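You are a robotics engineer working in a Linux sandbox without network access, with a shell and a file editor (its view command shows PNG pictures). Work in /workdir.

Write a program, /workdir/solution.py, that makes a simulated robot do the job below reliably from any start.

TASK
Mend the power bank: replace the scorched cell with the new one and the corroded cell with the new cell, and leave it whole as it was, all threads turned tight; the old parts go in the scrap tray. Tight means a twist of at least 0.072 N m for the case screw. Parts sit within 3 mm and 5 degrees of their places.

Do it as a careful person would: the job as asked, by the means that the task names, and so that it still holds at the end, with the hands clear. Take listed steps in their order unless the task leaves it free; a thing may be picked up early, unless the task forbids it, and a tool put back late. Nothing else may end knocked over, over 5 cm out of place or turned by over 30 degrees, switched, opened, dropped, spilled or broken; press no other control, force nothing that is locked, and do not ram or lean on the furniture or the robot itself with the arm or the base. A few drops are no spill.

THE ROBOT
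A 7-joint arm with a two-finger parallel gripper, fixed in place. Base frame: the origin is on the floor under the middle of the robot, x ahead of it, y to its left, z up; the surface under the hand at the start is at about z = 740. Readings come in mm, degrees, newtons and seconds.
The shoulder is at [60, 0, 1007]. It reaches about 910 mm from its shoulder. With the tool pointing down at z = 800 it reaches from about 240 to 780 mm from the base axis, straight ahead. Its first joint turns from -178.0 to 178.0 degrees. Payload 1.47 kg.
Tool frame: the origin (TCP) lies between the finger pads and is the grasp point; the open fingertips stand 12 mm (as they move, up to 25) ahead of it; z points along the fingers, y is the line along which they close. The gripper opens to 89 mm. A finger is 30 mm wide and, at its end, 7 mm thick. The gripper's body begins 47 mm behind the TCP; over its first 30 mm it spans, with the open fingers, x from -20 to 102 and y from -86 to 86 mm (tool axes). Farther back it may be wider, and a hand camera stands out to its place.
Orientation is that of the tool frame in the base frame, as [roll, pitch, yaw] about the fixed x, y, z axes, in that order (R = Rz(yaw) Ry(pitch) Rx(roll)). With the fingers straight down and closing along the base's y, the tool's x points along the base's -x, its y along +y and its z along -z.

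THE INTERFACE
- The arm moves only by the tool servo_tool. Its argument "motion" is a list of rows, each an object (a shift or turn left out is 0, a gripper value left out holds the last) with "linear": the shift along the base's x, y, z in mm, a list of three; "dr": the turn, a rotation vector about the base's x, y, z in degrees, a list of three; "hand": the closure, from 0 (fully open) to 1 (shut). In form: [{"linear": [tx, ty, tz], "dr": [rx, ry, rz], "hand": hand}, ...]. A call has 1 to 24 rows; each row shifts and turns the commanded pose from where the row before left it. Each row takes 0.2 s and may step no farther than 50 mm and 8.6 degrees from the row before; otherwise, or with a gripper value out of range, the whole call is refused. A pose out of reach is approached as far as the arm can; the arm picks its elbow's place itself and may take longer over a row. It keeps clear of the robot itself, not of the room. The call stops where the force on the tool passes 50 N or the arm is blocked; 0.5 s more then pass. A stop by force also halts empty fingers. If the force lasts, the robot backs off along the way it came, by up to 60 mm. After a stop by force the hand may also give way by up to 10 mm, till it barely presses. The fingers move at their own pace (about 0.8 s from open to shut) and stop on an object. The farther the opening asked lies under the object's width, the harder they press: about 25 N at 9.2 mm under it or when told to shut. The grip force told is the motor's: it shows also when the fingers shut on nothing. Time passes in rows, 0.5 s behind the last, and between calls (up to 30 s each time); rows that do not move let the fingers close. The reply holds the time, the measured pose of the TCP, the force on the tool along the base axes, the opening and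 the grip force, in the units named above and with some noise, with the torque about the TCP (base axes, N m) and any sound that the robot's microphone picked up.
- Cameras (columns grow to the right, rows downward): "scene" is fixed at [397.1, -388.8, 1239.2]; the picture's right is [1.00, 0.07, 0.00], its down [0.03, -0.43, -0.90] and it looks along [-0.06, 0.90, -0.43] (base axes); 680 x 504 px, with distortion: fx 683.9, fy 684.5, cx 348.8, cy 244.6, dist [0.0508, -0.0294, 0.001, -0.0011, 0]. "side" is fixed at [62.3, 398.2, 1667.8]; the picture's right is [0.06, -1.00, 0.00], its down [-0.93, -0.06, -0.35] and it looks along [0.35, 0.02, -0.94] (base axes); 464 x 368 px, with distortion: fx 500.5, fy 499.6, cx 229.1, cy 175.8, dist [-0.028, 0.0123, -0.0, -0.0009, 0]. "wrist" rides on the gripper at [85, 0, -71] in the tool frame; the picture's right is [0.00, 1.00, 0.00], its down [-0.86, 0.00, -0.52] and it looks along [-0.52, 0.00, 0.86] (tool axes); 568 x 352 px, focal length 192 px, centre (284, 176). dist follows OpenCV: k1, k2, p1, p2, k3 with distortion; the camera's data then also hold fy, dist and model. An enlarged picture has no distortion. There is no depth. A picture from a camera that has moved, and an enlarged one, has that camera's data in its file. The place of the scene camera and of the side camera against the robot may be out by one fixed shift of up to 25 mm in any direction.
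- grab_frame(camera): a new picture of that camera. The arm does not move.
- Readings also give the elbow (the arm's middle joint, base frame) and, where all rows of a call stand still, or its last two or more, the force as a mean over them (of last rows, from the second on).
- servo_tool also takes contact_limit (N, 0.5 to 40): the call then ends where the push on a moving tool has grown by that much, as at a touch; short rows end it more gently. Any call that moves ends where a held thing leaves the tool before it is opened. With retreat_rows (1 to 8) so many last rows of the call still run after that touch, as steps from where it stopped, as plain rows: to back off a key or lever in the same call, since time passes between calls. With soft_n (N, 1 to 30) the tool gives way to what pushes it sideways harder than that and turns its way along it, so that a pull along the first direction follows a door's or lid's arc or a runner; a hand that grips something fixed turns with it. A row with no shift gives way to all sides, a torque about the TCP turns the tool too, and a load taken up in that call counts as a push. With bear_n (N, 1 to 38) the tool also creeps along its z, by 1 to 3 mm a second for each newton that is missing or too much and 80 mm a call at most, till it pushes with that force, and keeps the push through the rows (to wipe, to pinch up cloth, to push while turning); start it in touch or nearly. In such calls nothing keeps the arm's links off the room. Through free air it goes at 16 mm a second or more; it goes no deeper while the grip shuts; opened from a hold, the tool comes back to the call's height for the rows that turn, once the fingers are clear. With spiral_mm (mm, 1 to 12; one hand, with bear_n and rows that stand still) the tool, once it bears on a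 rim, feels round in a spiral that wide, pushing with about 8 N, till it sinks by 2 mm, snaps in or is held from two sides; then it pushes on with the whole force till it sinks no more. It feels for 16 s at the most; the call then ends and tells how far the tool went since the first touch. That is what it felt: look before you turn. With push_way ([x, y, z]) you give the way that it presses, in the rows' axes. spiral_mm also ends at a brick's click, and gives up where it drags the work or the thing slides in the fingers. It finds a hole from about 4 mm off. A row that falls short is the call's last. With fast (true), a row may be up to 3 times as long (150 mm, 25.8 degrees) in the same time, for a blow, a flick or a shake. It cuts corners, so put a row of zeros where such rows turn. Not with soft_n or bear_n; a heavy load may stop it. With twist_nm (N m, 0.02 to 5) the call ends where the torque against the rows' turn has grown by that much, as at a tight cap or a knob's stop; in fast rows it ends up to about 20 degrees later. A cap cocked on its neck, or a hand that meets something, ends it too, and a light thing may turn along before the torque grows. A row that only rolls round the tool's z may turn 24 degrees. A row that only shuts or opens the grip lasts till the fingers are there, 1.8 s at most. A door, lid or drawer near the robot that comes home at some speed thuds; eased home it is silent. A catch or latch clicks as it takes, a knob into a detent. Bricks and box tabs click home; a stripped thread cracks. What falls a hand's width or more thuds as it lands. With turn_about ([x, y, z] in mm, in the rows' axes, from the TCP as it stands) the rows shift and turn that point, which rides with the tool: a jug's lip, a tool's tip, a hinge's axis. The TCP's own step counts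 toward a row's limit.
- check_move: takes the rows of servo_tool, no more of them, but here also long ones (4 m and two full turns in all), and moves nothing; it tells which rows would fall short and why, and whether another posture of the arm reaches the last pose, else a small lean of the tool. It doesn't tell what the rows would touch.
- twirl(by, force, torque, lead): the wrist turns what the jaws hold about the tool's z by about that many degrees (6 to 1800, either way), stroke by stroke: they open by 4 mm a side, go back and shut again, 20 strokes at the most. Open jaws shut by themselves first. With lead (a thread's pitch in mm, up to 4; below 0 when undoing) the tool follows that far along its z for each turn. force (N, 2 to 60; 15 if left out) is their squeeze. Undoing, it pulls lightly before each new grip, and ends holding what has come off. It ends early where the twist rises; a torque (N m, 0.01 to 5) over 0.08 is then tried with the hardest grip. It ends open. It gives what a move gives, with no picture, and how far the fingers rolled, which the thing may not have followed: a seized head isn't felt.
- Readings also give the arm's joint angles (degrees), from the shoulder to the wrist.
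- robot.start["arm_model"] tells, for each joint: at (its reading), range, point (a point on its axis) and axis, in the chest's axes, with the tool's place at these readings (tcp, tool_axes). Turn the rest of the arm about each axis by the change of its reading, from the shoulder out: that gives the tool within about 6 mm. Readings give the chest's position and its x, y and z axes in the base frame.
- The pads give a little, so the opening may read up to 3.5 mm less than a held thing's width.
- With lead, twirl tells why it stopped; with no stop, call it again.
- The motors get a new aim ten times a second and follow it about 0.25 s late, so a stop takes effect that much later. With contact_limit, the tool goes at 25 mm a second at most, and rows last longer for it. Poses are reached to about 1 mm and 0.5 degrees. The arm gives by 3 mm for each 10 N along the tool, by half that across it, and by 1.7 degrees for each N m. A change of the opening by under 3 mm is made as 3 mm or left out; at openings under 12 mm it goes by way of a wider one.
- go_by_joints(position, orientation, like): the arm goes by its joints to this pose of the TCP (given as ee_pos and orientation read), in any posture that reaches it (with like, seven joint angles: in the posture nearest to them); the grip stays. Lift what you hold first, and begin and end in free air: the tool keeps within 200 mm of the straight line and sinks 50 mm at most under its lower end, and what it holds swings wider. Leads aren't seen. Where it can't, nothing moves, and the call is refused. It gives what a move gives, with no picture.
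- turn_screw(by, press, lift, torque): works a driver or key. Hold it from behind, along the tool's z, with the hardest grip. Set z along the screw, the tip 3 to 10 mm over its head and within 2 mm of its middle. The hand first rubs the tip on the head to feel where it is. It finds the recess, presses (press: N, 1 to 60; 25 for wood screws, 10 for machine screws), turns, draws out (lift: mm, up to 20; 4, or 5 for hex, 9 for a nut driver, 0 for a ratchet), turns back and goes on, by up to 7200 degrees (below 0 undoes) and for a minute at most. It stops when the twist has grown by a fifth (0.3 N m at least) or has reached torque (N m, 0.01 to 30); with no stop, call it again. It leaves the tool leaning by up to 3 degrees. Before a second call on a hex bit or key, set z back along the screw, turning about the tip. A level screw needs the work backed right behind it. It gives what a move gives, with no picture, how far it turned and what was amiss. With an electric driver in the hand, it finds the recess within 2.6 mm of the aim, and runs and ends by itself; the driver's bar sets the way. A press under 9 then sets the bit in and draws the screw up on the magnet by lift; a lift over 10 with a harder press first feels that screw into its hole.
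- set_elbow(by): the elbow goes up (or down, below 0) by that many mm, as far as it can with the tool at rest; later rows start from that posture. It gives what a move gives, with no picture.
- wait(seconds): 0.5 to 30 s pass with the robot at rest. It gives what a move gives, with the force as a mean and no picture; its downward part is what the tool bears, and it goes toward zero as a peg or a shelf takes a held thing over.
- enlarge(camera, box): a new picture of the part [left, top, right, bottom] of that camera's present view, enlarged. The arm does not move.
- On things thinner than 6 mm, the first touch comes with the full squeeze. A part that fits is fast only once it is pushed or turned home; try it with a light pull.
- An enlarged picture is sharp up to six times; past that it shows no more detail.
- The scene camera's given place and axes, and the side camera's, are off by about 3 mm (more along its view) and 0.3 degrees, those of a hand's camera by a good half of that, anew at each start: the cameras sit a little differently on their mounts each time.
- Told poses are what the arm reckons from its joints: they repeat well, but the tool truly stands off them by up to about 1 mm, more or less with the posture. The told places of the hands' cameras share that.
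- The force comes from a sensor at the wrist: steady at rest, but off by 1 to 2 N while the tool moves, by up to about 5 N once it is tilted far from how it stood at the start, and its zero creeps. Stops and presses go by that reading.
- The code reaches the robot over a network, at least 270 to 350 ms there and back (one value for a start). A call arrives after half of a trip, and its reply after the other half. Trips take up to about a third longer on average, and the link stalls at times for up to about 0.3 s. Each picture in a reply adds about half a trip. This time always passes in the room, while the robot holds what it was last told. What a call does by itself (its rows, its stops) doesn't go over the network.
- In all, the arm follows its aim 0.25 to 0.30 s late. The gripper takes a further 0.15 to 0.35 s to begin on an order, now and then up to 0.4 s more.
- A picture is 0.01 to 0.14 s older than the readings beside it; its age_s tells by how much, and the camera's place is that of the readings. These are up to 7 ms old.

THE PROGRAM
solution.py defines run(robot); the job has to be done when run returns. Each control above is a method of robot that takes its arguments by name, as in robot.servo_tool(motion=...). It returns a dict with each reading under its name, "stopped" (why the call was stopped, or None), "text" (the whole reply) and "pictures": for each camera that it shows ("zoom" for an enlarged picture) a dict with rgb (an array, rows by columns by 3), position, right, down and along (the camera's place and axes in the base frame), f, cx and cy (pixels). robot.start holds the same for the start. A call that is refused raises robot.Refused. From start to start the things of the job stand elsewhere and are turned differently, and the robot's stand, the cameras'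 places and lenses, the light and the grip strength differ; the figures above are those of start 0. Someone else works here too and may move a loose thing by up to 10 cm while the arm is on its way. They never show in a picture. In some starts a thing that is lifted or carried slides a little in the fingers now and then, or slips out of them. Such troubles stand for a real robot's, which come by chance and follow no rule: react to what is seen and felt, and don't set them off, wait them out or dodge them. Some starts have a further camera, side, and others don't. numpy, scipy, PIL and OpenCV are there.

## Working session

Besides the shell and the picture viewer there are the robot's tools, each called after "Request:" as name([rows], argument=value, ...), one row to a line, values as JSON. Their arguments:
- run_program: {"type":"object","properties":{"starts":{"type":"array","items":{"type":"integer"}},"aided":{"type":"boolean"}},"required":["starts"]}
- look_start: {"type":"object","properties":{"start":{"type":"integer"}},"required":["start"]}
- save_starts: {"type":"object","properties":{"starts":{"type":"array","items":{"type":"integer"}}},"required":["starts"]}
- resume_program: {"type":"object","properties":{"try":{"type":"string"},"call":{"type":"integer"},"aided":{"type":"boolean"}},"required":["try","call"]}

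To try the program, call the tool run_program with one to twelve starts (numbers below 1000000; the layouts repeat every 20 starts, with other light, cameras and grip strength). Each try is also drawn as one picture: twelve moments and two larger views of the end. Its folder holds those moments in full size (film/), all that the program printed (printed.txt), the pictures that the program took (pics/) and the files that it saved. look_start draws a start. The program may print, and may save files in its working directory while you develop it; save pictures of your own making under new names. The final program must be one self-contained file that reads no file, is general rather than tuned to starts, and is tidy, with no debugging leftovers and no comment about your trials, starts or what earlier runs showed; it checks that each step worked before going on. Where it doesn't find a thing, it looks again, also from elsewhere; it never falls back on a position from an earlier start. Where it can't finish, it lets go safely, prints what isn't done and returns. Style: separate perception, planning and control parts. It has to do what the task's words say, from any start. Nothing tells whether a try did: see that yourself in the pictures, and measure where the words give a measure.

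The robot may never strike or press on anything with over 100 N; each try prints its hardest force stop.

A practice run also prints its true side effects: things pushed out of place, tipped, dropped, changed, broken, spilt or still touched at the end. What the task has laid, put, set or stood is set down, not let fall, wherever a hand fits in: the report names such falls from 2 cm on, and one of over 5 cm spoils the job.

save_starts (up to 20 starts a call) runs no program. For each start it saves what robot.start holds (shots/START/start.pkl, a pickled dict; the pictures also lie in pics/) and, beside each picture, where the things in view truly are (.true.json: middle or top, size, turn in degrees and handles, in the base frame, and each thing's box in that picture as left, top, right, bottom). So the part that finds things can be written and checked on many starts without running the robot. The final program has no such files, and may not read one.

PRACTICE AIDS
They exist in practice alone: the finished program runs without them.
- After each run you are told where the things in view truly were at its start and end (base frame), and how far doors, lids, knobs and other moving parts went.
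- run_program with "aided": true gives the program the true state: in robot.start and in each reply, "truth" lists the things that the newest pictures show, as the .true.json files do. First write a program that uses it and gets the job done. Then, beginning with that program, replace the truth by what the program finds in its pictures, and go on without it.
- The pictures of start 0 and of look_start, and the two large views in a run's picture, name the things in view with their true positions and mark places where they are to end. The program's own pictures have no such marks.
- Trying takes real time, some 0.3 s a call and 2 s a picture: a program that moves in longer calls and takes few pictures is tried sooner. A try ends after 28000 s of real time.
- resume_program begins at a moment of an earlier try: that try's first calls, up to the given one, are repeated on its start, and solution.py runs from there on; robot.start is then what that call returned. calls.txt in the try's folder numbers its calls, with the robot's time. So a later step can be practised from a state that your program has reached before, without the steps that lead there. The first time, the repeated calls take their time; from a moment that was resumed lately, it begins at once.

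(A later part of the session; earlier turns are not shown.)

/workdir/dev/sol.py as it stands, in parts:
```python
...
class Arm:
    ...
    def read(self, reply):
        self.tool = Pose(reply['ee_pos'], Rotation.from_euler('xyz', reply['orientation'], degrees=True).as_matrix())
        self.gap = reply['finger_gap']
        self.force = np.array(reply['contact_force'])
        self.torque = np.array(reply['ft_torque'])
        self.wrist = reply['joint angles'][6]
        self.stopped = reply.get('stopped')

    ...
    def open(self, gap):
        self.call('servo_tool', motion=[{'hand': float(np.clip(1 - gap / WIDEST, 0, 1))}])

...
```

```bash
cd /workdir && cat src/d_planning.py src/e_control.py
```

```text
# ======================================================================================================================
# Planning
# ======================================================================================================================

def wrist_after(wrist, start, goal):
    """The last joint's angle once the tool has gone from start to goal the way round that keeps it nearest 0."""
    swing = wrap(bearing(goal.p - SHOULDER) - bearing(start.p - SHOULDER))
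    return wrap(wrist + swing - (goal.yaw - start.yaw))


def route(start, goal, wrist, step):
    """Poses on the straight line to goal, no more than step apart, and the last joint's angle at the end."""
    end = wrist_after(wrist, start, goal)
    spin = wrist + wrap(bearing(goal.p - SHOULDER) - bearing(start.p - SHOULDER)) - end
    lean = turn_of(turn([0, 0, -spin]) @ goal.R @ start.R.T)
    way = goal.p - start.p
    n = int(np.ceil(max(1, length(way) / step, (abs(spin) + length(lean)) / 8)))
    return [Pose(start.p + t * way, turn([0, 0, t * spin]) @ turn(t * lean) @ start.R)
            for t in np.arange(1, n + 1) / n], end


def camera_over(point, yaw, z):
    """The upright tool pose at height z that has its camera straight over the point."""
    return Pose.down((*point[:2], z), yaw).nudged((-CAMERA.p[0], 0, 0))


def within(point, radius):
    """The point, drawn in to this distance from the shoulder's axis."""
    out = (point - SHOULDER) * [1, 1, 0]
    return point - unit(out) * max(0.0, length(out) - radius)


def reachable(tool):
    axis = tool.R[:, 2]
    out = tool.p - WRIST_BEHIND * axis - SHOULDER
    return length(out - WRIST_ASIDE * unit(out - (out @ axis) * axis)) < STRETCH


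def drawn_in(tool):
    """The pose, shifted towards the robot till the arm reaches it."""
    for _ in range(100):
        if reachable(tool):
            break
        tool = tool.shifted(-3 * unit((tool.p - SHOULDER) * [1, 1, 0]))
    return tool


def leaning(tool, lift, about=None):
    """The pose, leaned outwards round a point just so far that the arm reaches it, also when raised by lift."""
    axis = np.cross(unit((tool.p - SHOULDER) * [1, 1, 0]), UP)
    for angle in range(30):
        leaned = tool.swung(angle * axis, tool.p if about is None else about)
        if reachable(leaned.raised(lift)):
            return leaned
    raise Trouble('a place is out of reach')


def parking_place(table, frame, half, taken):
    """A bare place near the frame, in line with it and on the robot's side, for a thing of this half size.

    taken lists (pose, half size) of things that the hand has to keep away from.
    """
    points, room = table
    flat = frame.inv()(points.reshape(-1, 3))
    room = room.ravel().copy()
    for pose, size in taken:
        beyond = np.maximum(np.abs(pose.inv()(points.reshape(-1, 3))[:, :2]) - size, 0)
        room = np.minimum(room, np.linalg.norm(beyond, axis=1))
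    room = room.reshape(points.shape[:2]).astype(np.float32)
    step = length(points[0, 1] - points[0, 0])
    axis = np.arange(-20, 21) * step
    grid = np.stack(np.meshgrid(axis, axis, [0.0]), -1)[:, :, 0] @ frame.R
    room = cv2.erode(room, np.all(np.abs(grid[..., :2]) <= half, axis=-1).astype('uint8')).ravel()
    out = np.linalg.norm((frame(flat) - SHOULDER)[:, :2], axis=1)
    merit = np.minimum(room, 45) - 0.04 * np.linalg.norm(flat, axis=1) - 30 * (flat[:, 1] > 0)
    merit[(room < 15) | (out < 230) | (out > 670)] = -np.inf
    if not np.isfinite(merit.max()):
        raise Trouble('there is no room on the table')
    return frame.nudged(flat[merit.argmax()])


# ======================================================================================================================
# Control
# ======================================================================================================================

class Arm:
    """Moves the tool. tool is its measured pose, aim the pose that its last order stands for."""

    def __init__(self, robot):
        self.robot = robot
        self.read(robot.start)
        self.forget_aim()

    def read(self, reply):
        self.tool = Pose(reply['ee_pos'], Rotation.from_euler('xyz', reply['orientation'], degrees=True).as_matrix())
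        self.gap = reply['finger_gap']
        self.force = np.array(reply['contact_force'])
        self.torque = np.array(reply['ft_torque'])
        self.wrist = reply['joint angles'][6]
        self.stopped = reply.get('stopped')

    def call(self, name, **arguments):
        reply = getattr(self.robot, name)(**arguments)
        self.read(reply)
        return reply

    def forget_aim(self):
        self.aim, self.readings = self.tool, 1

    def learn_aim(self):
        """Averages the joints' sticking out of aim; in free air only."""
        if length(self.tool.p - self.aim.p) > 2.5:
            return self.forget_aim()
        self.readings = min(self.readings + 1, 4)
        self.aim = Pose(self.aim.p + (self.tool.p - self.aim.p) / self.readings,
                        turn(turn_of(self.tool.R @ self.aim.R.T) / self.readings) @ self.aim.R)

    def follow(self, poses, gap=None, **options):
        """Runs one row for each pose. Returns whether it got through."""
        rows = []
        for pose in poses:
            shift, spin = np.round(pose.p - self.aim.p, 1), np.round(turn_of(pose.R @ self.aim.R.T), 1)
            self.aim = Pose(self.aim.p + shift, turn(spin) @ self.aim.R)
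            rows.append({'linear': shift.tolist(), 'dr': spin.tolist()})
        if gap is not None:
            rows[0]['hand'] = float(np.clip(1 - gap / WIDEST, 0, 1))
        for first in range(0, len(rows), 24):
            self.call('servo_tool', motion=rows[first:first + 24], **options)
            if self.stopped:
                self.forget_aim()
                return False
        return True

    def move(self, *goals, step=35.0, gap=None, **options):
        """Goes through the goals in straight lines, in free air. Returns whether it got through."""
        poses, wrist = [self.aim], self.wrist
        for goal in goals:
            more, wrist = route(poses[-1], goal, wrist, step)
            poses += more + [goal]
        done = self.follow(poses[1:], gap, **options)
        if done:
            self.learn_aim()
        return done

    def settle(self, goal, tolerance=0.3, tries=8):
        """Comes to rest at goal. The joints stick, so each new try begins with a short way up and out."""
        for k in range(tries):
            if length(self.tool.p - goal.p) < tolerance * (1 + k / tries):
                break
            self.move(goal.shifted(turn([0, 0, 137 * k]) @ (2.5, 0, 3 + k % 3)), goal)

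    def feel(self, way, force=2.5, step=0.6, **options):
        """Goes slowly along way till something pushes back. Returns whether something did."""
        poses, _ = route(self.aim, self.aim.shifted(way), self.wrist, step)
        return not self.follow(poses, contact_limit=force, **options)

    def roll(self, angle, rise=0.0, step=23.5, **options):
        """Turns the tool round its own axis, anticlockwise seen from above. Returns whether it got through."""
        n = int(np.ceil(abs(angle) / step))
        return self.follow([self.aim.nudged((0, 0, -t * rise), (0, 0, -t * angle))
                            for t in np.arange(1, n + 1) / n], **options)

    def open(self, gap):
        self.call('servo_tool', motion=[{'hand': float(np.clip(1 - gap / WIDEST, 0, 1))}])

    def shut(self):
        """Shuts the fingers and returns the width of what they hold."""
        self.open(0)
        return self.gap

    def rest(self):
        """The steady force on the tool."""
        self.call('wait', seconds=0.5)
        return self.force


class Eyes:
    """Takes pictures with the hand camera and knows how its mount and its colours are off."""

    SIZE, FOCAL = np.array([568.0, 352.0]), 192.0

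    def __init__(self, arm):
        self.arm = arm
        self.mount = np.zeros(6)
        self.white = None

    def view(self, picture):
        return View(picture, self.white, self.mount, self.arm.tool, self.arm.gap)

    def wide(self):
        return self.view(self.arm.robot.grab_frame(camera='wrist')['pictures']['wrist'])

    def close(self, points, margin=6.0):
        """A picture enlarged to the points."""
        local = (self.arm.tool * CAMERA).inv()(points).reshape(-1, 3)
        depth = np.maximum(local[:, 2:], 20)
        low = self.SIZE / 2 + self.FOCAL * ((local[:, :2] - margin) / depth).min(0)
        high = self.SIZE / 2 + self.FOCAL * ((local[:, :2] + margin) / depth).max(0)
        half = self.SIZE / 2 * np.clip(((high - low) / self.SIZE).max(), 1 / 6, 1)
        if half[0] > 0.45 * self.SIZE[0]:
            return self.wide()
        middle = np.clip((low + high) / 2, half, self.SIZE - half)
        reply = self.arm.robot.enlarge(camera='wrist', box=[*(middle - half).tolist(), *(middle + half).tolist()])
        return self.view(reply['pictures']['zoom'])

    def far(self):
        """New pictures of the fixed cameras."""
        names = [name for name in self.arm.robot.start['pictures'] if name in ('scene', 'side')]
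        return [View(self.arm.robot.grab_frame(camera=name)['pictures'][name]) for name in names]
```

```bash
cd /workdir && cat src/f_job.py; cat dev/hooks.py dev/build.py
```

```text
# ======================================================================================================================
# The job
# ======================================================================================================================

LOOKOUT = TABLE + 335  # TCP height at which the hand is over everything on the table
CLEAR = TABLE + 120    # height at which fingertips and carried things pass over the parts and the screwdriver
STROKE = 240.0         # how far the fingers turn a screw at a time
TIGHT = 0.2            # torque that the screws are tightened to


def corners(pose, half, z):
    return pose([(sx * half[0], sy * half[1], z) for sx in (-1, 1) for sy in (-1, 1)])


class Job:
    def __init__(self, robot):
        self.robot = robot
        self.arm = Arm(robot)
        self.eyes = Eyes(self.arm)

    def over(self, x, y, z, yaw, frame=None):
        """The upright tool at a place given in the case's frame."""
        return (frame or self.case) * Pose.down((x, y, z), yaw)

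    def go(self, goal, below=26.0, height=CLEAR, **options):
        """Up, across and down to goal, with something that hangs so far below the TCP."""
        start = self.arm.aim
        top = max(height + below, min(goal.p[2], start.p[2]))
        stops = [drawn_in(pose.at_height(top)) for pose in (start, goal) if pose.p[2] < top - 1]
        if length((goal.p - start.p)[:2]) < 8 and abs(wrap(goal.yaw - start.yaw)) < 5:
            stops = []
        return self.arm.move(*stops, drawn_in(goal), **options)

    def locate(self):
        """Finds the fixture: from the fixed cameras first, then from above."""
        def places():
            yield from (pose.p for pose in fixture_candidates(self.eyes.far() + [self.eyes.wide()]))
            yield from (SHOULDER + turn([0, 0, a]) @ (480, 0, 0) for a in (30, -10, 70, -50))

        for near in places():
            near = within(near, 600)
            self.go(camera_over(near, bearing(near - SHOULDER), LOOKOUT), 0, LOOKOUT)
            view = self.eyes.wide()
            frame = find_fixture(view, near)
            if frame:
                self.eyes.white = table_white(view, frame)
                self.fixture = self.case = frame
                return
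        raise Trouble('the power bank is not to be found')

    def survey(self):
        self.go(self.over(0, -20, LOOKOUT - TABLE, 90))
        view = self.eyes.wide()
        self.table = bare_table(view, self.fixture)
        self.holder = spot_holder(view, self.fixture)
        self.tray = spot_tray(view, self.fixture.p, 420)

    def measure(self):
        """Calibrates the hand camera on the closed bank and feels the height of the cover."""
        views = []
        for yaw in (90, 180, 0):
            self.go(self.over(0, 0, 170, yaw))
            views.append(self.eyes.close(np.vstack([corners(self.case, FIXTURE_HALF, FIXTURE_TOP),
                                                    corners(self.case, COVER_HALF, DECK + COVER_HEIGHT)])))
        self.eyes.mount, self.fixture, self.case, share = calibrate(views, self.fixture, 3.0)
        top = DECK + COVER_HEIGHT + finger_tip(15)
        self.go(self.over(0, 0, top + 8, 90), gap=15)
        self.arm.feel(-16 * UP)
        felt = self.fixture.at_height(self.arm.tool.p[2] - top)
        self.arm.move(self.arm.aim.raised(10))
        self.eyes.mount, self.fixture, self.case, share = calibrate(views, felt, LEVEL)

    def reach_screw(self, x, way, rise):
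        """Sets the open fingers round a screw's head, ready for a stroke that way (1 undoes, -1 does up)."""
        goal = self.over(x, 0, DECK + COVER_HEIGHT + finger_tip(9) + rise, 90)
        goal = goal.nudged((0, 0, 0), (0, 0, -wrist_after(self.arm.wrist, self.arm.aim, goal)))
        self.go(goal.raised(14), gap=16)
        self.arm.move(goal.raised(2), step=4)
        self.arm.move(goal)
        self.arm.settle(goal)
        self.arm.roll(-way * STROKE / 2)

    def leave_screw(self):
        self.arm.open(16)
        self.arm.move(self.arm.aim.raised(16), step=5)

    def undo_screw(self, x, strokes):
        arm = self.arm
        self.reach_screw(x, 1, 0.3)
        for k in range(strokes):
            if k:
                arm.open(15)
                arm.roll(-STROKE, -0.3)
            arm.shut()
            arm.roll(STROKE, 0.3)
        self.leave_screw()

    def run_down_screw(self, x):
        arm = self.arm
        self.reach_screw(x, -1, 0.8)
        for k in range(12):
            if k:
                arm.open(15)
                arm.roll(STROKE, 0.4)
            arm.shut()
            if not arm.roll(-STROKE, -0.4, twist_nm=0.045):
                break
        self.leave_screw()

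    def pick(self, thing, grip, width, lift, room=12):
        """Grips a thing at the tool pose grip, lifts it and returns its pose in the tool's frame."""
        arm = self.arm
        grip = leaning(grip, lift)
        self.go(grip.raised(lift), gap=width + room)
        arm.move(grip.raised(3), step=5, contact_limit=4)
        arm.move(grip)
        arm.shut()
        arm.rest()
        held = arm.tool.inv() * thing
        self.home = arm.tool
        arm.move(arm.aim.raised(6), step=2)
        arm.rest()
        arm.move(arm.aim.raised(lift - 6), step=8)
        return held.shifted((0, -held.p[1], 0))

    def in_hand(self, held, model, points, about):
        view = self.eyes.close(self.arm.tool(held(points)))
        pose, share = fit_pose([view], view.tool * held, model, (3, 0.5, 3, 0.5, 3, 0.5), about=np.array(about))
        return view.tool.inv() * pose

    def lower(self, held, target, rim, hover=8):
        """Lowers the held thing to target, past a rim that its underside meets so far above it."""
        arm = self.arm
        goal = target * held.inv()
        for dx, dy in ((0, 0), (0, 0), (1, 0), (-1, 0), (0, 1), (0, -1)):
            aimed = goal.shifted(target.R @ (dx, dy, 0))
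            arm.move(aimed.raised(rim + 3), step=8)
            if not arm.feel(-7 * UP):
                arm.feel(-(rim - 1) * UP, step=1.5)
                return
            arm.move(arm.aim.raised(5))

    def set_down(self, held, place, gap):
        goal = leaning(place * held.inv(), 40, place.p)
        self.go(goal.raised(40), held.p[2] + 5)
        self.arm.move(goal.raised(6), step=8)
        self.arm.feel(-12 * UP)
        self.arm.open(gap)
        self.arm.move(self.arm.aim.raised(35), step=8)

    def taken(self):
        return [(self.fixture, (112, 45)), (self.holder, (85, 55)), (self.tray, TRAY_HALF)] + self.parked

    def look_at_case(self):
        self.go(self.over(0, -60, 150, 90))
        view = self.eyes.close(corners(self.case, COVER_HALF, STANDOFF_TOP))
        self.case, share = fit_pose([view], self.case, standoff_outline, (1, 1, LEVEL, LEVEL, LEVEL, 0.5), (2, 1, 0.6))

    def refit(self, pose, model, half, top, yaw=90, back=50, height=150):
        self.go(self.over(0, -back, height, yaw, pose))
        view = self.eyes.close(corners(pose, half, top), 12)
        return fit_pose([view], pose, model, (4, 4, LEVEL, LEVEL, LEVEL, 3), (5, 3, 1.5, 0.8))[0]

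    def mend(self):
        arm, eyes = self.arm, self.eyes
        self.locate()
        self.survey()
        self.measure()
        self.parked = []
        for x in SCREWS:
            self.undo_screw(x, 10)

        cover = self.refit(self.case.raised(DECK), cover_outline, COVER_HALF, COVER_HEIGHT, height=120)
        held = self.pick(cover, self.over(0, 0, 55, 180, cover), 32, 62)
        held = self.in_hand(held, cover_outline, corners(Pose(), COVER_HALF, COVER_HEIGHT), (0, 0, 40))
        cover = parking_place(self.table, self.fixture, COVER_HALF, self.taken())
        self.set_down(held, cover, 46)
        self.parked.append((cover, (80, 30)))

        board = self.refit(self.case.raised(POST_TOP), board_outline, BOARD_HALF, 0, height=80)
        held = self.pick(board, self.over(0, 0, 28.3, 180, board), COIL_WIDTH, 25)
        held = self.in_hand(held, board_outline, corners(Pose(), BOARD_HALF, 0), (0, 0, 5))
        board = parking_place(self.table, self.fixture, BOARD_HALF, self.taken())
        self.set_down(held, board, 25)

        self.go(self.over(0, 0, 150, 90))
        kinds = cell_kinds(eyes.close(corners(self.case, (55, 10), 60), 15), self.case)
        self.tray = self.refit(self.tray.nudged((0, 0, 0), (0, 0, wrap(self.tray.yaw - self.case.yaw, 180) - self.tray.yaw + self.case.yaw)), tray_outline, TRAY_HALF, TRAY_TOP, back=70, height=230)
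        for n, kind in enumerate(('scorched', 'corroded')):
            x = SOCKETS[kinds.index(kind)]
            old = self.case.nudged((x, 0, SOCKET_FLOOR), (0, 0, 180))
            held = self.pick(old, self.over(0, 0, 70, 0, old), 16, 40)
            self.set_down(held, Pose(self.tray(((-25, 25)[n], 0, TRAY_FLOOR)), old.R), 28)
            self.look_at_case()
            self.go(self.over(0, -60, 190, 90, Pose(self.holder.p, self.case.R)))
            view = eyes.close(corners(self.holder, (80, 80), 30))
            self.holder = find_holder(view, self.holder)
            self.go(self.over(0, -10, 160, 90, Pose(self.holder.p, self.case.R)))
            view = eyes.close(corners(self.holder, HOLDER_HALF, 50), 15)
            new = min(spot_standing(view, self.holder((0, 0, HOLDER_FLOOR)), 60, HOLDER_TOP - HOLDER_FLOOR, 'blue'), key=lambda c: length(c.p - self.case.p))
            new = Pose.level(new.p, self.case.yaw + 90)
            self.go(self.over(-30, 0, 125, 0, new), gap=30)
            view = eyes.close(new([(0, 0, 20), (0, 0, 65)]), 14)
            new, share = fit_pose([view], new, lambda eye: cell_outline(eye, HOLDER_TOP - HOLDER_FLOOR), (3, 3, LEVEL, 0.3, 0.3, LEVEL))
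            held = self.pick(new, self.over(0, 0, 70, 0, new), 16, 36)
            target = self.case.nudged((x, 0, SOCKET_FLOOR), (0, 0, 180))
            self.go((target * held.inv()).raised(95), 75)
            held = self.in_hand(held, cell_outline, [(0, 0, 0), (0, 0, 65)], (0, 0, 55))
            self.lower(held, target, DECK - SOCKET_FLOOR)
            arm.open(28)
            arm.move(arm.aim.raised(40), step=8)

        self.look_at_case()
        board = self.refit(board, board_outline, BOARD_HALF, 0)
        held = self.pick(board, self.over(0, 0, 28.3, 180, board), COIL_WIDTH, 25)
        target = self.case.raised(POST_TOP)
        self.go((target * held.inv()).raised(28), 30)
        held = self.in_hand(held, board_outline, corners(Pose(), BOARD_HALF, 0), (0, 0, 5))
        self.lower(held, target, STANDOFF_TOP - POST_TOP)
        arm.open(25)
        arm.move(arm.aim.raised(30), step=8)

        self.look_at_case()
        cover = self.refit(cover, cover_outline, COVER_HALF, COVER_HEIGHT, height=170)
        held = self.pick(cover, self.over(0, 0, 55, 180, cover), 32, 30)
        target = self.case.raised(DECK)
        self.go((target * held.inv()).raised(62), 60)
        held = self.in_hand(held, cover_outline, corners(Pose(), COVER_HALF, COVER_HEIGHT), (0, 0, 40))
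        self.lower(held, target, POST_TOP - DECK + BOARD_THICKNESS)
        arm.open(46)
        arm.move(arm.aim.raised(45), step=8)
        self.case = self.refit(target, cover_outline, COVER_HALF, COVER_HEIGHT, height=120).raised(-DECK)
        for x in SCREWS:
            self.run_down_screw(x)

        out = self.case.yaw + 90
        self.go(camera_over(self.holder.p, out, TABLE + 210), gap=56)
        p = spot_driver(eyes.wide(), self.holder((0, 0, 90)), 70)
        self.go(camera_over(p, out, TABLE + 150))
        cap = find_cap(eyes.close(p, 35), p, out)
        driver = cap.at_height(self.holder.p[2] + 4)
        held = self.pick(driver, self.over(0, 0, 82, 0, driver), 34, 42, 22)
        self.go(self.case.nudged((0, 0, 102), (0, 0, 90)) * held.inv(), 88)
        arm.feel(-12 * UP)
        touch = arm.tool
        arm.move(arm.aim.raised(3))
        reach = (touch.inv() * self.case)((0, 0, 96))[2]
        tip = find_tip(eyes.close(arm.tool((0, 0, reach)), 18), reach) - (0.8, 0, 0)
        held = Pose(tip, held.R)
        for x in SCREWS:
            goal = self.case.nudged((x, 0, 106), (0, 0, 120)) * held.inv()
            self.go(goal, 88)
            arm.settle(goal, 0.4)
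            arm.call('turn_screw', by=720, press=10, lift=4, torque=TIGHT)
            arm.forget_aim()
            arm.move(arm.aim.raised(15), step=3)
        self.go(self.home.raised(40), 88)
        arm.move(self.home.raised(30))
        arm.feel(-34 * UP, step=1.5)
        arm.open(56)
        arm.move(arm.aim.raised(45), step=8)
        self.go(self.over(0, -60, 230, 90))
        eyes.wide()


def run(robot):
    Job(robot).mend()
import sys as _sys, pickle as _pickle, time as _time, os as _os, traceback as _tb
np.set_printoptions(suppress=True, precision=2, linewidth=220)
_LOG = open('log.txt', 'a'); _S = {'n': 0, 'pic': 0, 'job': None, 't': 0}
def log(*a): print(*a, file=_LOG, flush=True)
def _frame():
    return getattr(_S['job'], 'fixture', None) or Pose()
def loc(p):
    if isinstance(p, Pose):
        q = _frame().inv() * p; up = q.R[:, 2] * np.sign(q.R[2, 2])
        return f"{np.round(q.p, 2)} y{q.yaw:.1f} t{np.round(np.degrees(up[:2]), 1)}"
    return np.round(_frame().inv()(p), 2)
def _who(skip=2):
    f = _sys._getframe(skip); names = []
    while f and len(names) < 9:
        if not f.f_code.co_name.startswith(('_', '<')): names.append(f.f_code.co_name)
        f = f.f_back
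    names = [n for n in names if n not in ('call', 'follow', 'run', 'fit_pose', 'mend')]
    return '<'.join(names[:3])
class _Robot:
    def __init__(s, r): s._r = r; s.start = r.start; s.Refused = r.Refused
    def __getattr__(s, name):
        def _call(**k):
            r = getattr(s._r, name)(**k); _S['n'] += 1
            known = {'stopped','text','t','ee_pos','orientation','contact_force','ft_torque','finger_gap','grip_force','joint angles','elbow',"joints allow a turn about the tool's z of",'chest position','chest axes','truth','pictures'}
            if 'ee_pos' in r and name not in ('grab_frame', 'enlarge'):
                tool = Pose(r['ee_pos'], Rotation.from_euler('xyz', r['orientation'], degrees=True).as_matrix()); _S['t'] = r['t']
                log(f"#{_S['n']} {r['t']:.0f}s {_who()}", loc(tool), 'F', np.round(_frame().R.T @ r['contact_force'], 1), 'T', np.round(_frame().R.T @ r['ft_torque'], 3).tolist(), 'g', r['finger_gap'], r['grip_force'], 'q7', round(r['joint angles'][6]),
                    ('STOP ' + r['stopped'][:100]) if r['stopped'] else '', {a: b for a, b in r.items() if a not in known and not a.startswith('stopped')} or '')
            elif name == 'check_move': log(f"#{_S['n']} check", r['text'][:200].replace('\n', ' '))
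            _S['reply'] = r
            return r
        return _call
_view_init = View.__init__
def _vi(self, picture, white=None, mount=np.zeros(6), tool=None, gap=None):
    _view_init(self, picture, white, mount, tool, gap); _S['pic'] += 1; self.name = f"v{_S['pic']:03d}"
    j = _S['job']; state = {k: (v.p, v.R) for k, v in (j.__dict__.items() if j else ()) if isinstance(v, Pose)}
    _pickle.dump(dict(picture=dict(picture), white=white, mount=mount, tool=tool and (tool.p, tool.R), gap=gap, state=state, who=_who()), open(self.name + '.pkl', 'wb'))
    log(f"  #{_S['n']} pic", self.name, _who(), 'f', round(self.f), self.size)
View.__init__ = _vi
_fit0 = fit
def fit(place, sigma, reaches=(3.0, 1.5, 0.8, 0.6), start=None):
    x, share = _fit0(place, sigma, reaches, start); ims = {}
    for view, camera, pose, outline, boxes in place(x):
        im = ims.setdefault(view.name, np.clip(view.rgb * 150, 0, 255).astype(np.uint8)[:, :, ::-1].copy())
        P = pose(outline.points)
        for p in view.project(P[view.shows(P, boxes)], camera): cv2.circle(im, tuple(np.round(p * 16).astype(int)), 8, (0, 0, 255), -1, cv2.LINE_AA, 4)
    for n, im in ims.items(): cv2.imwrite(f"{n}_{_who().split('<')[0]}.jpg", im)
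    log('  fit', _who(), list(ims), 'x', x, 'share %.2f' % share)
    return x, share
_search0 = search
def search(view, *a, **k):
    r = _search0(view, *a, **k); log('  search', _who(), view.name, [(round(s, 2), loc(p)) for s, p in r]); return r
_job_init = Job.__init__
def _ji(self, robot): _S['job'] = self; _job_init(self, robot)
Job.__init__ = _ji
def truth(*names):
    r = _S['job'].robot._r.grab_frame(camera='scene'); _S['n'] += 1
    for t in r.get('truth', []):
        if 'centre' in t and any(n in t['name'] for n in names): log('   TRUTH', t['name'], loc(t['centre']), t['size'], t['yaw'], t['tilt'], t['foot_top_z'])
_run0 = run
def run(robot):
    try: _run0(_Robot(robot))
    except Exception: log(_tb.format_exc()); print(_tb.format_exc()[-600:])
    log('END', _S['t'])
def _spy(name):
    f = globals()[name]
    def _g(*a, **k):
        r = f(*a, **k); show = lambda r: loc(r) if isinstance(r, Pose) else [show(q) for q in r] if isinstance(r, (list, tuple)) else r
        log('  >', name, show(r)); return r
    globals()[name] = _g
for _n in ('cell_kinds', 'parking_place', 'spot_standing', 'find_cap', 'find_tip', 'fit_pose'): _spy(_n)
import sys,glob
src=''.join(open(f).read() for f in sorted(glob.glob('/workdir/src/*.py')))
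open('/workdir/dev/sol.py','w').write(src)
if len(sys.argv)>1 and sys.argv[1]=='final': open('/workdir/solution.py','w').write(src)
elif len(sys.argv)>1: open('/workdir/solution.py','w').write(src+'\n\n'+open('/workdir/dev/hooks.py').read()+''.join('\n\n'+open(f).read() for f in sys.argv[2:]))
```

```bash
cd /workdir && cat dev/util.py dev/xs.py dev/show.py dev/lg.sh; ls runs; ls runs/018_start0 | head -30; cat runs/018_start0/calls.txt | head -5; nproc; free -g
```

```text
import sys,pickle,glob,os; sys.path.insert(0,'/workdir/dev')
import numpy as np,cv2
from scipy.spatial.transform import Rotation
np.set_printoptions(suppress=True,precision=2,linewidth=170)
def draw(view,items,up=1):
    im=cv2.resize(np.clip(view.rgb*140,0,255).astype(np.uint8)[:,:,::-1].copy(),None,fx=up,fy=up,interpolation=cv2.INTER_CUBIC)
    for pose,outline,boxes in items:
        P=pose(outline.points); k=view.shows(P,boxes)
        for p in view.project(P[k]): cv2.circle(im,tuple(np.round(((p+.5)*up-.5)*16).astype(int)),10,(0,0,255),-1,cv2.LINE_AA,4)
    return im
def ldv(f,mount=None):
    import sol
    d=pickle.load(open(f,'rb')); v=sol.View(d['picture'],d['white'],d['mount'] if mount is None else mount,d['tool'] and sol.Pose(*d['tool']),d['gap'])
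    v.state={k:sol.Pose(*x) for k,x in d['state'].items()}; v.mount=d['mount']; v.who=d['who']; v.gap=d['gap']; return v
def scene(job, p, zoom=6, cam='scene'):
    v = _S.get(cam) or View(job.robot.grab_frame(camera=cam)['pictures'][cam]); _S[cam] = v
    c = v.project(np.array(p)); h = v.size / 2 / zoom; c = np.clip(c, h, v.size - h)
    z = View(job.robot.enlarge(camera=cam, box=[*(c - h).tolist(), *(c + h).tolist()])['pictures']['zoom'])
    cv2.imwrite(z.name + '_scene.jpg', z.raw[:, :, ::-1].astype('uint8'))
def restore(robot, run):
    robot.start = dict(robot.start, **robot._r.wait(seconds=0.5)); job = Job(robot)
    st = _pickle.load(open(f'/workdir/runs/{run}/state.pkl', 'rb'))
    for k, v in st.items():
        if isinstance(v, tuple): setattr(job, k, Pose(*v))
        else: setattr(job.eyes, k, v)
    return job
def restore_pic(robot, run, name):
    robot.start = dict(robot.start, **robot._r.wait(seconds=0.5)); job = Job(robot)
    d = _pickle.load(open(f'/workdir/runs/{run}/{name}.pkl', 'rb'))
    for k, v in d['state'].items(): setattr(job, k, Pose(*v))
    job.eyes.mount, job.eyes.white = d['mount'], d['white']
    return job
import sys; sys.path.insert(0,'/workdir/dev')
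from util import *; from mont import mont
# usage: show.py RUN COLS n n n ...   (fit overlay if there is one)
r=f'/workdir/runs/{sys.argv[1]}/'; ims=[]
for a in sys.argv[3:]:
    if ':' in a: rr,a=a.split(':'); r=f'/workdir/runs/{rr}/'
    raw=a.endswith('r'); lo,_,hi=a.rstrip('r').partition('-')
    for n in range(int(lo),int(hi or lo)+1):
        j=sorted(glob.glob(r+f'v{n:03d}_*.jpg'),key=os.path.getmtime)
        im=cv2.imread(j[-1]) if j and not raw else draw(ldv(r+f'v{n:03d}.pkl'),[])
        cv2.putText(im,f'{r.split("/")[-2]} {n}',(4,14),0,.5,(0,255,255),1); ims.append(im)
mont(ims,'/workdir/tmp/a.png',int(sys.argv[2]))
#!/bin/bash
# lg.sh RUN FROM TO [width]: log lines between two call numbers, shortened
awk -v a=$2 -v b=$3 '{ if (match($0,/#[0-9]+/)) n=substr($0,RSTART+1,RLENGTH-1)+0; if (n>=a && n<=b) print }' /workdir/runs/$1/log.txt | sed -E 's/: the force on the tool changed.*//; s/STOP stopped in row/STOP/; s/\{.mean force.: (\[[^]]*\])\}/M\1/; s/ T \[[^,]*, [^,]*, ([^]]*)\]/ Tz \1/; s/ +/ /g; s/\[ /[/g; s/ \]/]/g; s/ f [0-9]+ \[568 352\]//; s/view<//; s/ q7 -?[0-9]+//' | cut -c1-${4:-170}
002_start0
003_start0
004_start0
005_start0
006_start0
007_start0
008_start0
009_start0
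010_start0
011_start0
012_start0
013_start0
014_start1
014_start10
014_start11
014_start12
014_start14
014_start17
014_start2
014_start3
014_start4
014_start5
014_start6
014_start8
015_start0
015_start1
015_start10
015_start12
015_start14
015_start15
015_start16
015_start18
015_start2
015_start5
015_start6
015_start9
016_start0
016_start12
017_start0
018_start0
018_start1
018_start10
018_start14
018_start2
018_start3
019_start3
020_start0
calls.txt
film
film.png
log.txt
pics
printed.txt
solution.py
v001.pkl
v002.pkl
v003.pkl
v004.pkl
v004_find_fixture.jpg
v005.pkl
v006.pkl
v006_calibrate.jpg
v007.pkl
v007_calibrate.jpg
v008.pkl
v008_calibrate.jpg
v009.pkl
v009_refit.jpg
v010.pkl
v010_in_hand.jpg
v011.pkl
v011_refit.jpg
v012.pkl
v012_in_hand.jpg
v013.pkl
v014.pkl
v014_refit.jpg
1 0.2 s grab_frame
2 0.7 s grab_frame
3 1.2 s grab_frame
4 6.7 s servo_tool
5 7.0 s grab_frame
2
               total        used        free      shared  buff/cache   available
Mem:               3           0           3           0           0           3
Swap:              0           0           0
```

```bash
cd /workdir && cat shots/0/pics/*wrist*.true.json 2>/dev/null | head -c 5000; ls shots/0 shots/0/pics; cat shots/0/pics/*scene*.true.json | head -c 7000
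```

```text
{"time_s": 0.0, "things": [{"name": "lower case", "centre": [378.0, 364.0, 789.0], "size": [140.0, 32.0, 87.0], "yaw": -45.0, "tilt": 0, "foot_top_z": [746.0, 833.0], "box": [251, 72, 306, 131]}, {"name": "circuit board", "centre": [378.0, 364.0, 824.0], "size": [132.0, 24.0, 16.0], "yaw": -45.0, "tilt": 0, "foot_top_z": [816.0, 832.0], "box": [265, 101, 301, 138]}, {"name": "top cover", "centre": [378.0, 364.0, 808.0], "size": [140.0, 32.0, 56.0], "yaw": -45.0, "tilt": 0, "foot_top_z": [780.0, 836.0], "box": [245, 73, 324, 156]}, {"name": "cell", "centre": [514.0, 189.0, 776.0], "size": [16.0, 16.0, 65.0], "yaw": -45.0, "tilt": 0, "foot_top_z": [744.0, 809.0], "box": [190, 173, 205, 189]}, {"name": "cell", "centre": [557.0, 146.0, 776.0], "size": [16.0, 16.0, 65.0], "yaw": -45.0, "tilt": 0, "foot_top_z": [744.0, 809.0], "box": [175, 189, 191, 206]}, {"name": "case screw", "centre": [336.0, 406.0, 833.0], "size": [9.0, 9.0, 14.0], "yaw": -45.0, "tilt": 0, "foot_top_z": [826.0, 840.0], "box": [309, 86, 316, 94]}, {"name": "case screw", "centre": [420.0, 322.0, 833.0], "size": [9.0, 9.0, 14.0], "yaw": -45.0, "tilt": 0, "foot_top_z": [826.0, 840.0]}, {"name": "scrap tray", "top": [215.0, 542.0, 742.0], "size": [122.0, 92.0], "yaw": -50.0}, {"name": "stubby screwdriver", "centre": [578.0, 214.0, 792.0], "size": [95.0, 36.0, 33.0], "yaw": -3.0, "tilt": 88, "foot_top_z": [743.0, 841.0], "handles": [[576.0, 213.0, 818.0]], "box": [204, 197, 221, 224]}, {"name": "leaflet", "centre": [504.0, 634.0, 873.0], "size": [420.0, 193.0, 265.0], "yaw": -46.0, "tilt": 0, "foot_top_z": [740.0, 1005.0], "box": [305, 52, 568, 323]}, {"name": "scrap tray", "centre": [215.0, 542.0, 755.0], "size": [130.0, 100.0, 30.0], "yaw": -50.0, "tilt": 0, "foot_top_z": [740.0, 770.0], "box": [351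, 0, 452, 52]}]}shots/0:
pics
start.pkl

shots/0/pics:
000_scene.json
000_scene.png
000_scene.true.json
000_side.json
000_side.png
000_side.true.json
000_wrist.json
000_wrist.png
000_wrist.true.json
{"time_s": 0.0, "things": [{"name": "lower case", "centre": [378.0, 364.0, 789.0], "size": [140.0, 32.0, 87.0], "yaw": -45.0, "tilt": 0, "foot_top_z": [746.0, 833.0], "box": [331, 291, 422, 345]}, {"name": "circuit board", "centre": [378.0, 364.0, 824.0], "size": [132.0, 24.0, 16.0], "yaw": -45.0, "tilt": 0, "foot_top_z": [816.0, 832.0]}, {"name": "top cover", "centre": [378.0, 364.0, 808.0], "size": [140.0, 32.0, 56.0], "yaw": -45.0, "tilt": 0, "foot_top_z": [780.0, 836.0], "box": [331, 247, 423, 333]}, {"name": "cell", "centre": [514.0, 189.0, 776.0], "size": [16.0, 16.0, 65.0], "yaw": -45.0, "tilt": 0, "foot_top_z": [744.0, 809.0], "box": [491, 371, 511, 412]}, {"name": "cell", "centre": [557.0, 146.0, 776.0], "size": [16.0, 16.0, 65.0], "yaw": -45.0, "tilt": 0, "foot_top_z": [744.0, 809.0], "box": [540, 400, 563, 442]}, {"name": "case screw", "centre": [336.0, 406.0, 833.0], "size": [9.0, 9.0, 14.0], "yaw": -45.0, "tilt": 0, "foot_top_z": [826.0, 840.0], "box": [341, 248, 347, 254]}, {"name": "case screw", "centre": [420.0, 322.0, 833.0], "size": [9.0, 9.0, 14.0], "yaw": -45.0, "tilt": 0, "foot_top_z": [826.0, 840.0], "box": [405, 281, 414, 287]}, {"name": "scrap tray", "top": [215.0, 542.0, 742.0], "size": [122.0, 92.0], "yaw": -50.0}, {"name": "stubby screwdriver", "centre": [578.0, 214.0, 792.0], "size": [95.0, 36.0, 33.0], "yaw": -3.0, "tilt": 88, "foot_top_z": [743.0, 841.0], "handles": [[576.0, 213.0, 818.0]], "box": [542, 334, 581, 401]}, {"name": "leaflet", "centre": [504.0, 634.0, 873.0], "size": [420.0, 193.0, 265.0], "yaw": -46.0, "tilt": 0, "foot_top_z": [740.0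, 1005.0], "box": [331, 60, 620, 318]}, {"name": "scrap tray", "centre": [215.0, 542.0, 755.0], "size": [130.0, 100.0, 30.0], "yaw": -50.0, "tilt": 0, "foot_top_z": [740.0, 770.0], "box": [225, 229, 320, 291]}]}
```

View /workdir/start0/pics/000_scene.png

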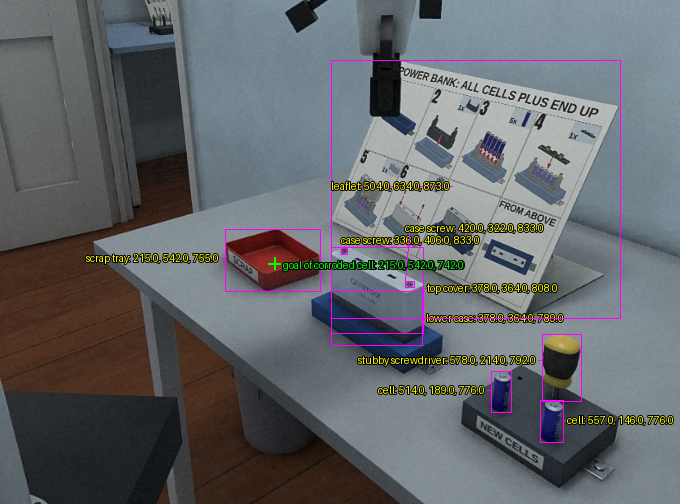

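```bash
cd /workdir && cp dev/sol.py dev/sol_old.py && python3 - <<'E'
import re
s=open('dev/sol_old.py').read()
print(len(s), 'class Box' in s)
E
python3 dev/show.py 018_start2 3 5-16 && grep "pic" runs/018_start2/log.txt | cut -c1-90
```

```text
48880 False
  #1 pic v001 far<places<locate f 684 [680 504]
  #2 pic v002 far<places<locate f 430 [464 368]
  #3 pic v003 view<wide<places f 192 [568 352]
  #5 pic v004 view<wide<locate f 192 [568 352]
  #7 pic v005 view<wide<survey f 192 [568 352]
  #9 pic v006 view<close<measure f 600 [568 352]
  #11 pic v007 view<close<measure f 364 [568 352]
  #13 pic v008 view<close<measure f 365 [568 352]
  #109 pic v009 view<close<refit f 438 [568 352]
#110 248s move<go<pick [ -0.64  -0.23 157.1 ] y-179.7 t[-0.  0.] F [ 0.1 -0.1 -0.2] T [0.0
#111 251s move<pick [-0.42 -0.02 97.9 ] y-179.7 t[-0.1 -0. ] F [-0.3 -0.  -0.1] T [0.0, -0
#112 252s move<pick [-0.35  0.19 94.7 ] y-179.8 t[-0.1 -0. ] F [-0.   0.1 -0.2] T [-0.014,
#113 254s open<shut<pick [-0.35 -0.09 94.8 ] y-179.8 t[-0.1 -0. ] F [-0.3 -1.1  0.2] T [-0
#114 256s rest<pick [-0.35 -0.09 94.8 ] y-179.8 t[-0.1 -0. ] F [-0.4 -1.2  0.1] T [-0.049,
#115 257s move<pick [ -0.28  -0.44 100.7 ] y-179.8 t[-0.1 -0. ] F [-0.1 -0.6 -0.9] T [-0.0
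#116 259s rest<pick [ -0.28  -0.44 100.5 ] y-179.8 t[-0.1 -0. ] F [ 0.  -0.4 -0.9] T [0.0,
#117 261s move<pick [ -0.49   0.05 157.5 ] y-179.8 t[-0.  0.] F [-0.1 -0.1 -1. ] T [0.007,
  #118 pic v010 view<close<in_hand f 304 [568 352]
  #125 pic v011 view<close<refit f 513 [568 352]
#126 283s move<go<pick [ -0.57   0.55 129.6 ] y179.9 t[-0.  -0.1] F [-0.   0.1 -0.4] T [-0
#127 285s move<pick [ -0.85   0.55 107.1 ] y179.9 t[-0.  -0.1] F [-0.4 -0.1 -0.1] T [-0.00
#128 286s move<pick [  0.     0.26 104.  ] y179.9 t[-0.  -0.1] F [-0.1 -0.   0. ] T [-0.01
#129 288s open<shut<pick [  0.    -0.02 104.  ] y179.9 t[-0.  -0.1] F [-0.3 -0.6  0. ] T [
#130 289s rest<pick [  0.     0.12 104.  ] y179.9 t[-0.  -0.1] F [-0.2 -0.8 -0.1] T [-0.02
#131 290s move<pick [  0.     0.55 110.3 ] y179.9 t[-0.  -0.1] F [ 0.1 -0.5 -0.6] T [-0.02
#132 292s rest<pick [  0.07   0.48 110.1 ] y179.9 t[-0.  -0.1] F [ 0.  -0.3 -0.4] T [-0.05
#133 294s move<pick [ -0.42   0.69 129.1 ] y179.9 t[-0.  -0.1] F [-0.1 -0.1 -0.5] T [0.0, 
  #134 pic v012 view<close<in_hand f 369 [568 352]
  #141 pic v013 view<close f 717 [568 352]
  #143 pic v014 view<close<refit f 606 [568 352]
#144 318s move<go<pick [-21.     0.33 120.1 ] y179.9 t[ 0.1 -0. ] F [ 0.1  0.1 -0.2] T [-0
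#145 321s move<pick [-21.07  -0.17  82.8 ] y179.8 t[ 0.1 -0. ] F [-0.   0.1 -0.3] T [-0.03
#146 322s move<pick [-21.14  -0.38  79.8 ] y179.9 t[-0.  -0.1] F [ 0.1 -0.1 -0.3] T [-0.01
#147 324s open<shut<pick [-21.07  -0.45  79.7 ] y-179.6 t[ 0. -0.] F [-0.1 -0.4 -0.2] T [0
#148 325s rest<pick [-21.07  -0.45  79.7 ] y-179.6 t[ 0. -0.] F [-0.1 -0.4 -0.3] T [-0.028
#149 326s move<pick [-20.72   0.04  85.9 ] y-179.6 t[ 0. -0.] F [ 0.  -0.8 -0.2] T [-0.042
#150 328s rest<pick [-20.79  -0.03  85.6 ] y-179.6 t[ 0. -0.] F [-0.1 -0.3 -0.4] T [-0.028
#151 330s move<pick [-20.58   0.61 120.  ] y-179.7 t[ 0.  -0.1] F [-0.1 -0.1 -0.5] T [0.0,
  #158 pic v015 view<close<look_at_case f 432 [568 352]
  #160 pic v016 view<close f 362 [568 352]
  #162 pic v017 view<close f 540 [568 352]
  #164 pic v018 view<close f 1149 [568 352]
#165 358s move<go<pick [219.92 -28.06 110.6 ] y90.0 t[-0.2 -0.2] F [-0.1 -0.  -0.1] T [-0.
#166 360s move<pick [219.99 -27.85  76.6 ] y90.0 t[-0.2 -0.2] F [-0.1 -0.  -0.2] T [-0.021
#167 362s move<pick [220.14 -27.99  73.7 ] y90.0 t[-0.2 -0.2] F [-0.1 -0.1  0.1] T [0.007,
#168 363s open<shut<pick [220.21 -27.92  73.9 ] y90.0 t[-0.2 -0.2] F [-0.1 -0.   0.3] T [-
#169 364s rest<pick [220.21 -27.92  73.9 ] y90.0 t[-0.2 -0.2] F [-0.1 -0.   0.3] T [0.0, -
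#170 366s move<pick [220.07 -28.06  80.1 ] y90.0 t[-0.2 -0.2] F [-0.1  0.1 -0.7] T [-0.028
#171 367s rest<pick [219.99 -28.13  80.  ] y90.0 t[-0.2 -0.2] F [-0.   0.1 -0.7] T [-0.035
#172 369s move<pick [220.28 -27.99 110.8 ] y90.0 t[-0.2 -0.2] F [-0.1  0.1 -0.5] T [-0.028
  #174 pic v019 view<close<in_hand f 877 [568 352]
#180 391s move<go<pick [ 21.    -0.22 119.6 ] y179.7 t[-0.2  0. ] F [ 0.   0.  -0.1] T [-0
#181 394s move<pick [20.86 -0.22 82.9 ] y-180.0 t[ 0.  -0.2] F [-0.1  0.2 -0.3] T [-0.05, 
#182 395s move<pick [21.07  0.27 80.6 ] y179.9 t[ 0.1 -0.1] F [ 0.  -0.1 -0.2] T [0.007, 0
#183 397s open<shut<pick [21.07 -0.15 80.6 ] y179.9 t[-0. -0.] F [ 0.  -1.6 -0.1] T [-0.06
#184 398s rest<pick [21.07 -0.01 80.6 ] y179.9 t[ 0.1 -0. ] F [ 0.  -1.8 -0.1] T [-0.099, 
#185 400s move<pick [20.79 -0.15 86.1 ] y179.9 t[ 0.1 -0.1] F [-0.2 -0.2 -0.9] T [-0.05, 0
#186 401s rest<pick [20.79 -0.15 86.  ] y179.9 t[ 0.1 -0.1] F [-0.1 -0.  -0.7] T [-0.05, 0
#187 403s move<pick [ 21.07   0.42 119.8 ] y179.9 t[-0.  -0.2] F [-0.2  0.1 -0.6] T [-0.03
  #194 pic v020 view<close<look_at_case f 433 [568 352]
  #196 pic v021 view<close f 379 [568 352]
  #198 pic v022 view<close f 542 [568 352]
  #200 pic v023 view<close f 1150 [568 352]
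#201 431s move<go<pick [279.67 -27.82 109.6 ] y89.9 t[ 0.1 -0.2] F [-0.1 -0.  -0.2] T [-0.
#202 434s move<pick [279.53 -28.1   77.1 ] y89.9 t[ 0.1 -0.2] F [-0.2  0.1  0. ] T [-0.021
#203 435s move<pick [279.75 -27.89  74.3 ] y89.9 t[ 0.1 -0.2] F [-0.1  0.4 -0.3] T [-0.071
#204 437s open<shut<pick [279.75 -27.89  74.4 ] y89.9 t[ 0.1 -0.2] F [-0.   0.6 -0.3] T [-
#205 438s rest<pick [279.75 -27.89  74.4 ] y89.9 t[ 0.1 -0.2] F [-0.1  0.5 -0.4] T [-0.085
#206 440s move<pick [280.1  -27.39  80.2 ] y89.9 t[ 0.1 -0.2] F [ 0.1  0.2 -0.7] T [-0.035
#207 441s rest<pick [280.17 -27.46  80.2 ] y89.9 t[ 0.1 -0.2] F [-0.   0.1 -0.4] T [-0.035
#208 443s move<pick [280.17 -27.75 110.5 ] y89.9 t[ 0.1 -0.2] F [-0.2  0.1 -0.8] T [-0.035
  #210 pic v024 view<close<in_hand f 881 [568 352]
  #217 pic v025 view<close<look_at_case f 433 [568 352]
  #219 pic v026 view<close<refit f 732 [568 352]
#220 474s move<go<pick [  76.13 -104.78   53.3 ] y-179.7 t[0.2 0.2] F [-0.2  0.2 -0.1] T [
#221 476s move<pick [  76.98 -104.78   31.4 ] y-179.8 t[0.2 0.2] F [ 0.2  0.4 -0.4] T [-0.
#222 477s move<pick [  76.98 -105.2    28.2 ] y-179.8 t[-0.2 -0.2] F [-0.1  0.1 -0.3] T [-
#223 479s open<shut<pick [  76.91 -105.13   28.4 ] y-179.8 t[-0.2 -0.2] F [-0.1  0.2 -0.3]
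#224 480s rest<pick [  76.91 -105.13   28.4 ] y-179.8 t[-0.2 -0.2] F [-0.1  0.2  0. ] T [-
#225 482s move<pick [  76.77 -105.41   34.2 ] y-179.8 t[-0.1 -0.2] F [-0.1  0.1 -0.6] T [-
#226 483s rest<pick [  76.77 -105.41   34.2 ] y-179.8 t[-0.2 -0.2] F [-0.1  0.2 -0.5] T [-
#227 485s move<pick [  76.84 -105.2    53.5 ] y-179.8 t[-0.2 -0.2] F [-0.1 -0.  -0.6] T [-
  #229 pic v027 view<close<in_hand f 370 [568 352]
  #239 pic v028 view<close<look_at_case f 432 [568 352]
  #241 pic v029 view<close<refit f 584 [568 352]
#242 515s move<go<pick [-187.48 -102.78   85.2 ] y-179.9 t[-0.2  0.1] F [-0.1 -0.1 -0.2] T
#243 517s move<pick [-187.19 -103.34   57.9 ] y-179.9 t[-0.2  0.1] F [-0.1 -0.1 -0.2] T [0
#244 518s move<pick [-187.4  -103.41   55.2 ] y-179.9 t[-0.2 -0. ] F [0. 0. 0.] T [-0.014,
#245 521s open<shut<pick [-187.4  -103.41   55.3 ] y-179.9 t[-0.2 -0. ] F [-0.1 -0.1  0.2]
#246 522s rest<pick [-187.4  -103.41   55.3 ] y-179.9 t[-0.2 -0. ] F [ 0.1  0.2 -0.2] T [-
#247 524s move<pick [-187.76 -103.06   61.5 ] y-179.9 t[-0.2 -0. ] F [ 0.1  0.2 -1.1] T [-
#248 525s rest<pick [-187.69 -103.13   61.4 ] y-179.9 t[-0.2 -0. ] F [ 0.1  0.1 -1.1] T [-
#249 527s move<pick [-187.69 -103.27   85.3 ] y-179.9 t[-0.2 -0. ] F [-0.3  0.1 -0.8] T [-
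  #251 pic v030 view<close<in_hand f 305 [568 352]
  #258 pic v031 view<close<refit f 435 [568 352]
  #324 pic v032 view<wide f 192 [568 352]
  #326 pic v033 view<close f 557 [568 352]
#327 712s move<go<pick [245.14  34.25 128.5 ] y100.7 t[0.2 0.1] F [-0.6  0.1 -0.3] T [-0.0
#328 714s move<pick [245.07  34.04  89.2 ] y100.7 t[0.2 0.1] F [-0.4 -0.  -0.3] T [-0.007,
#329 716s move<pick [245.21  34.18  85.7 ] y100.7 t[0.2 0.1] F [-0.3  0.1 -0.3] T [-0.028,
#330 718s open<shut<pick [245.07  33.9   86.1 ] y100.7 t[0. 0.] F [-0.5  0.1 -0.2] T [-0.0
#331 719s rest<pick [245.07  33.9   86.1 ] y100.7 t[ 0.  -0.1] F [-0.4  0.1 -0.3] T [-0.02
#332 721s move<pick [245.28  34.11  92.  ] y100.7 t[ 0.  -0.1] F [-0.3  0.4 -0.9] T [-0.07
#333 722s rest<pick [245.14  34.11  91.9 ] y100.7 t[ 0.  -0.1] F [-0.2  0.2 -1. ] T [-0.04
#334 724s move<pick [245.56  33.97 128.1 ] y100.7 t[ 0.  -0.1] F [-0.4  0.1 -1.2] T [-0.04
  #338 pic v034 view<close f 1149 [568 352]
```

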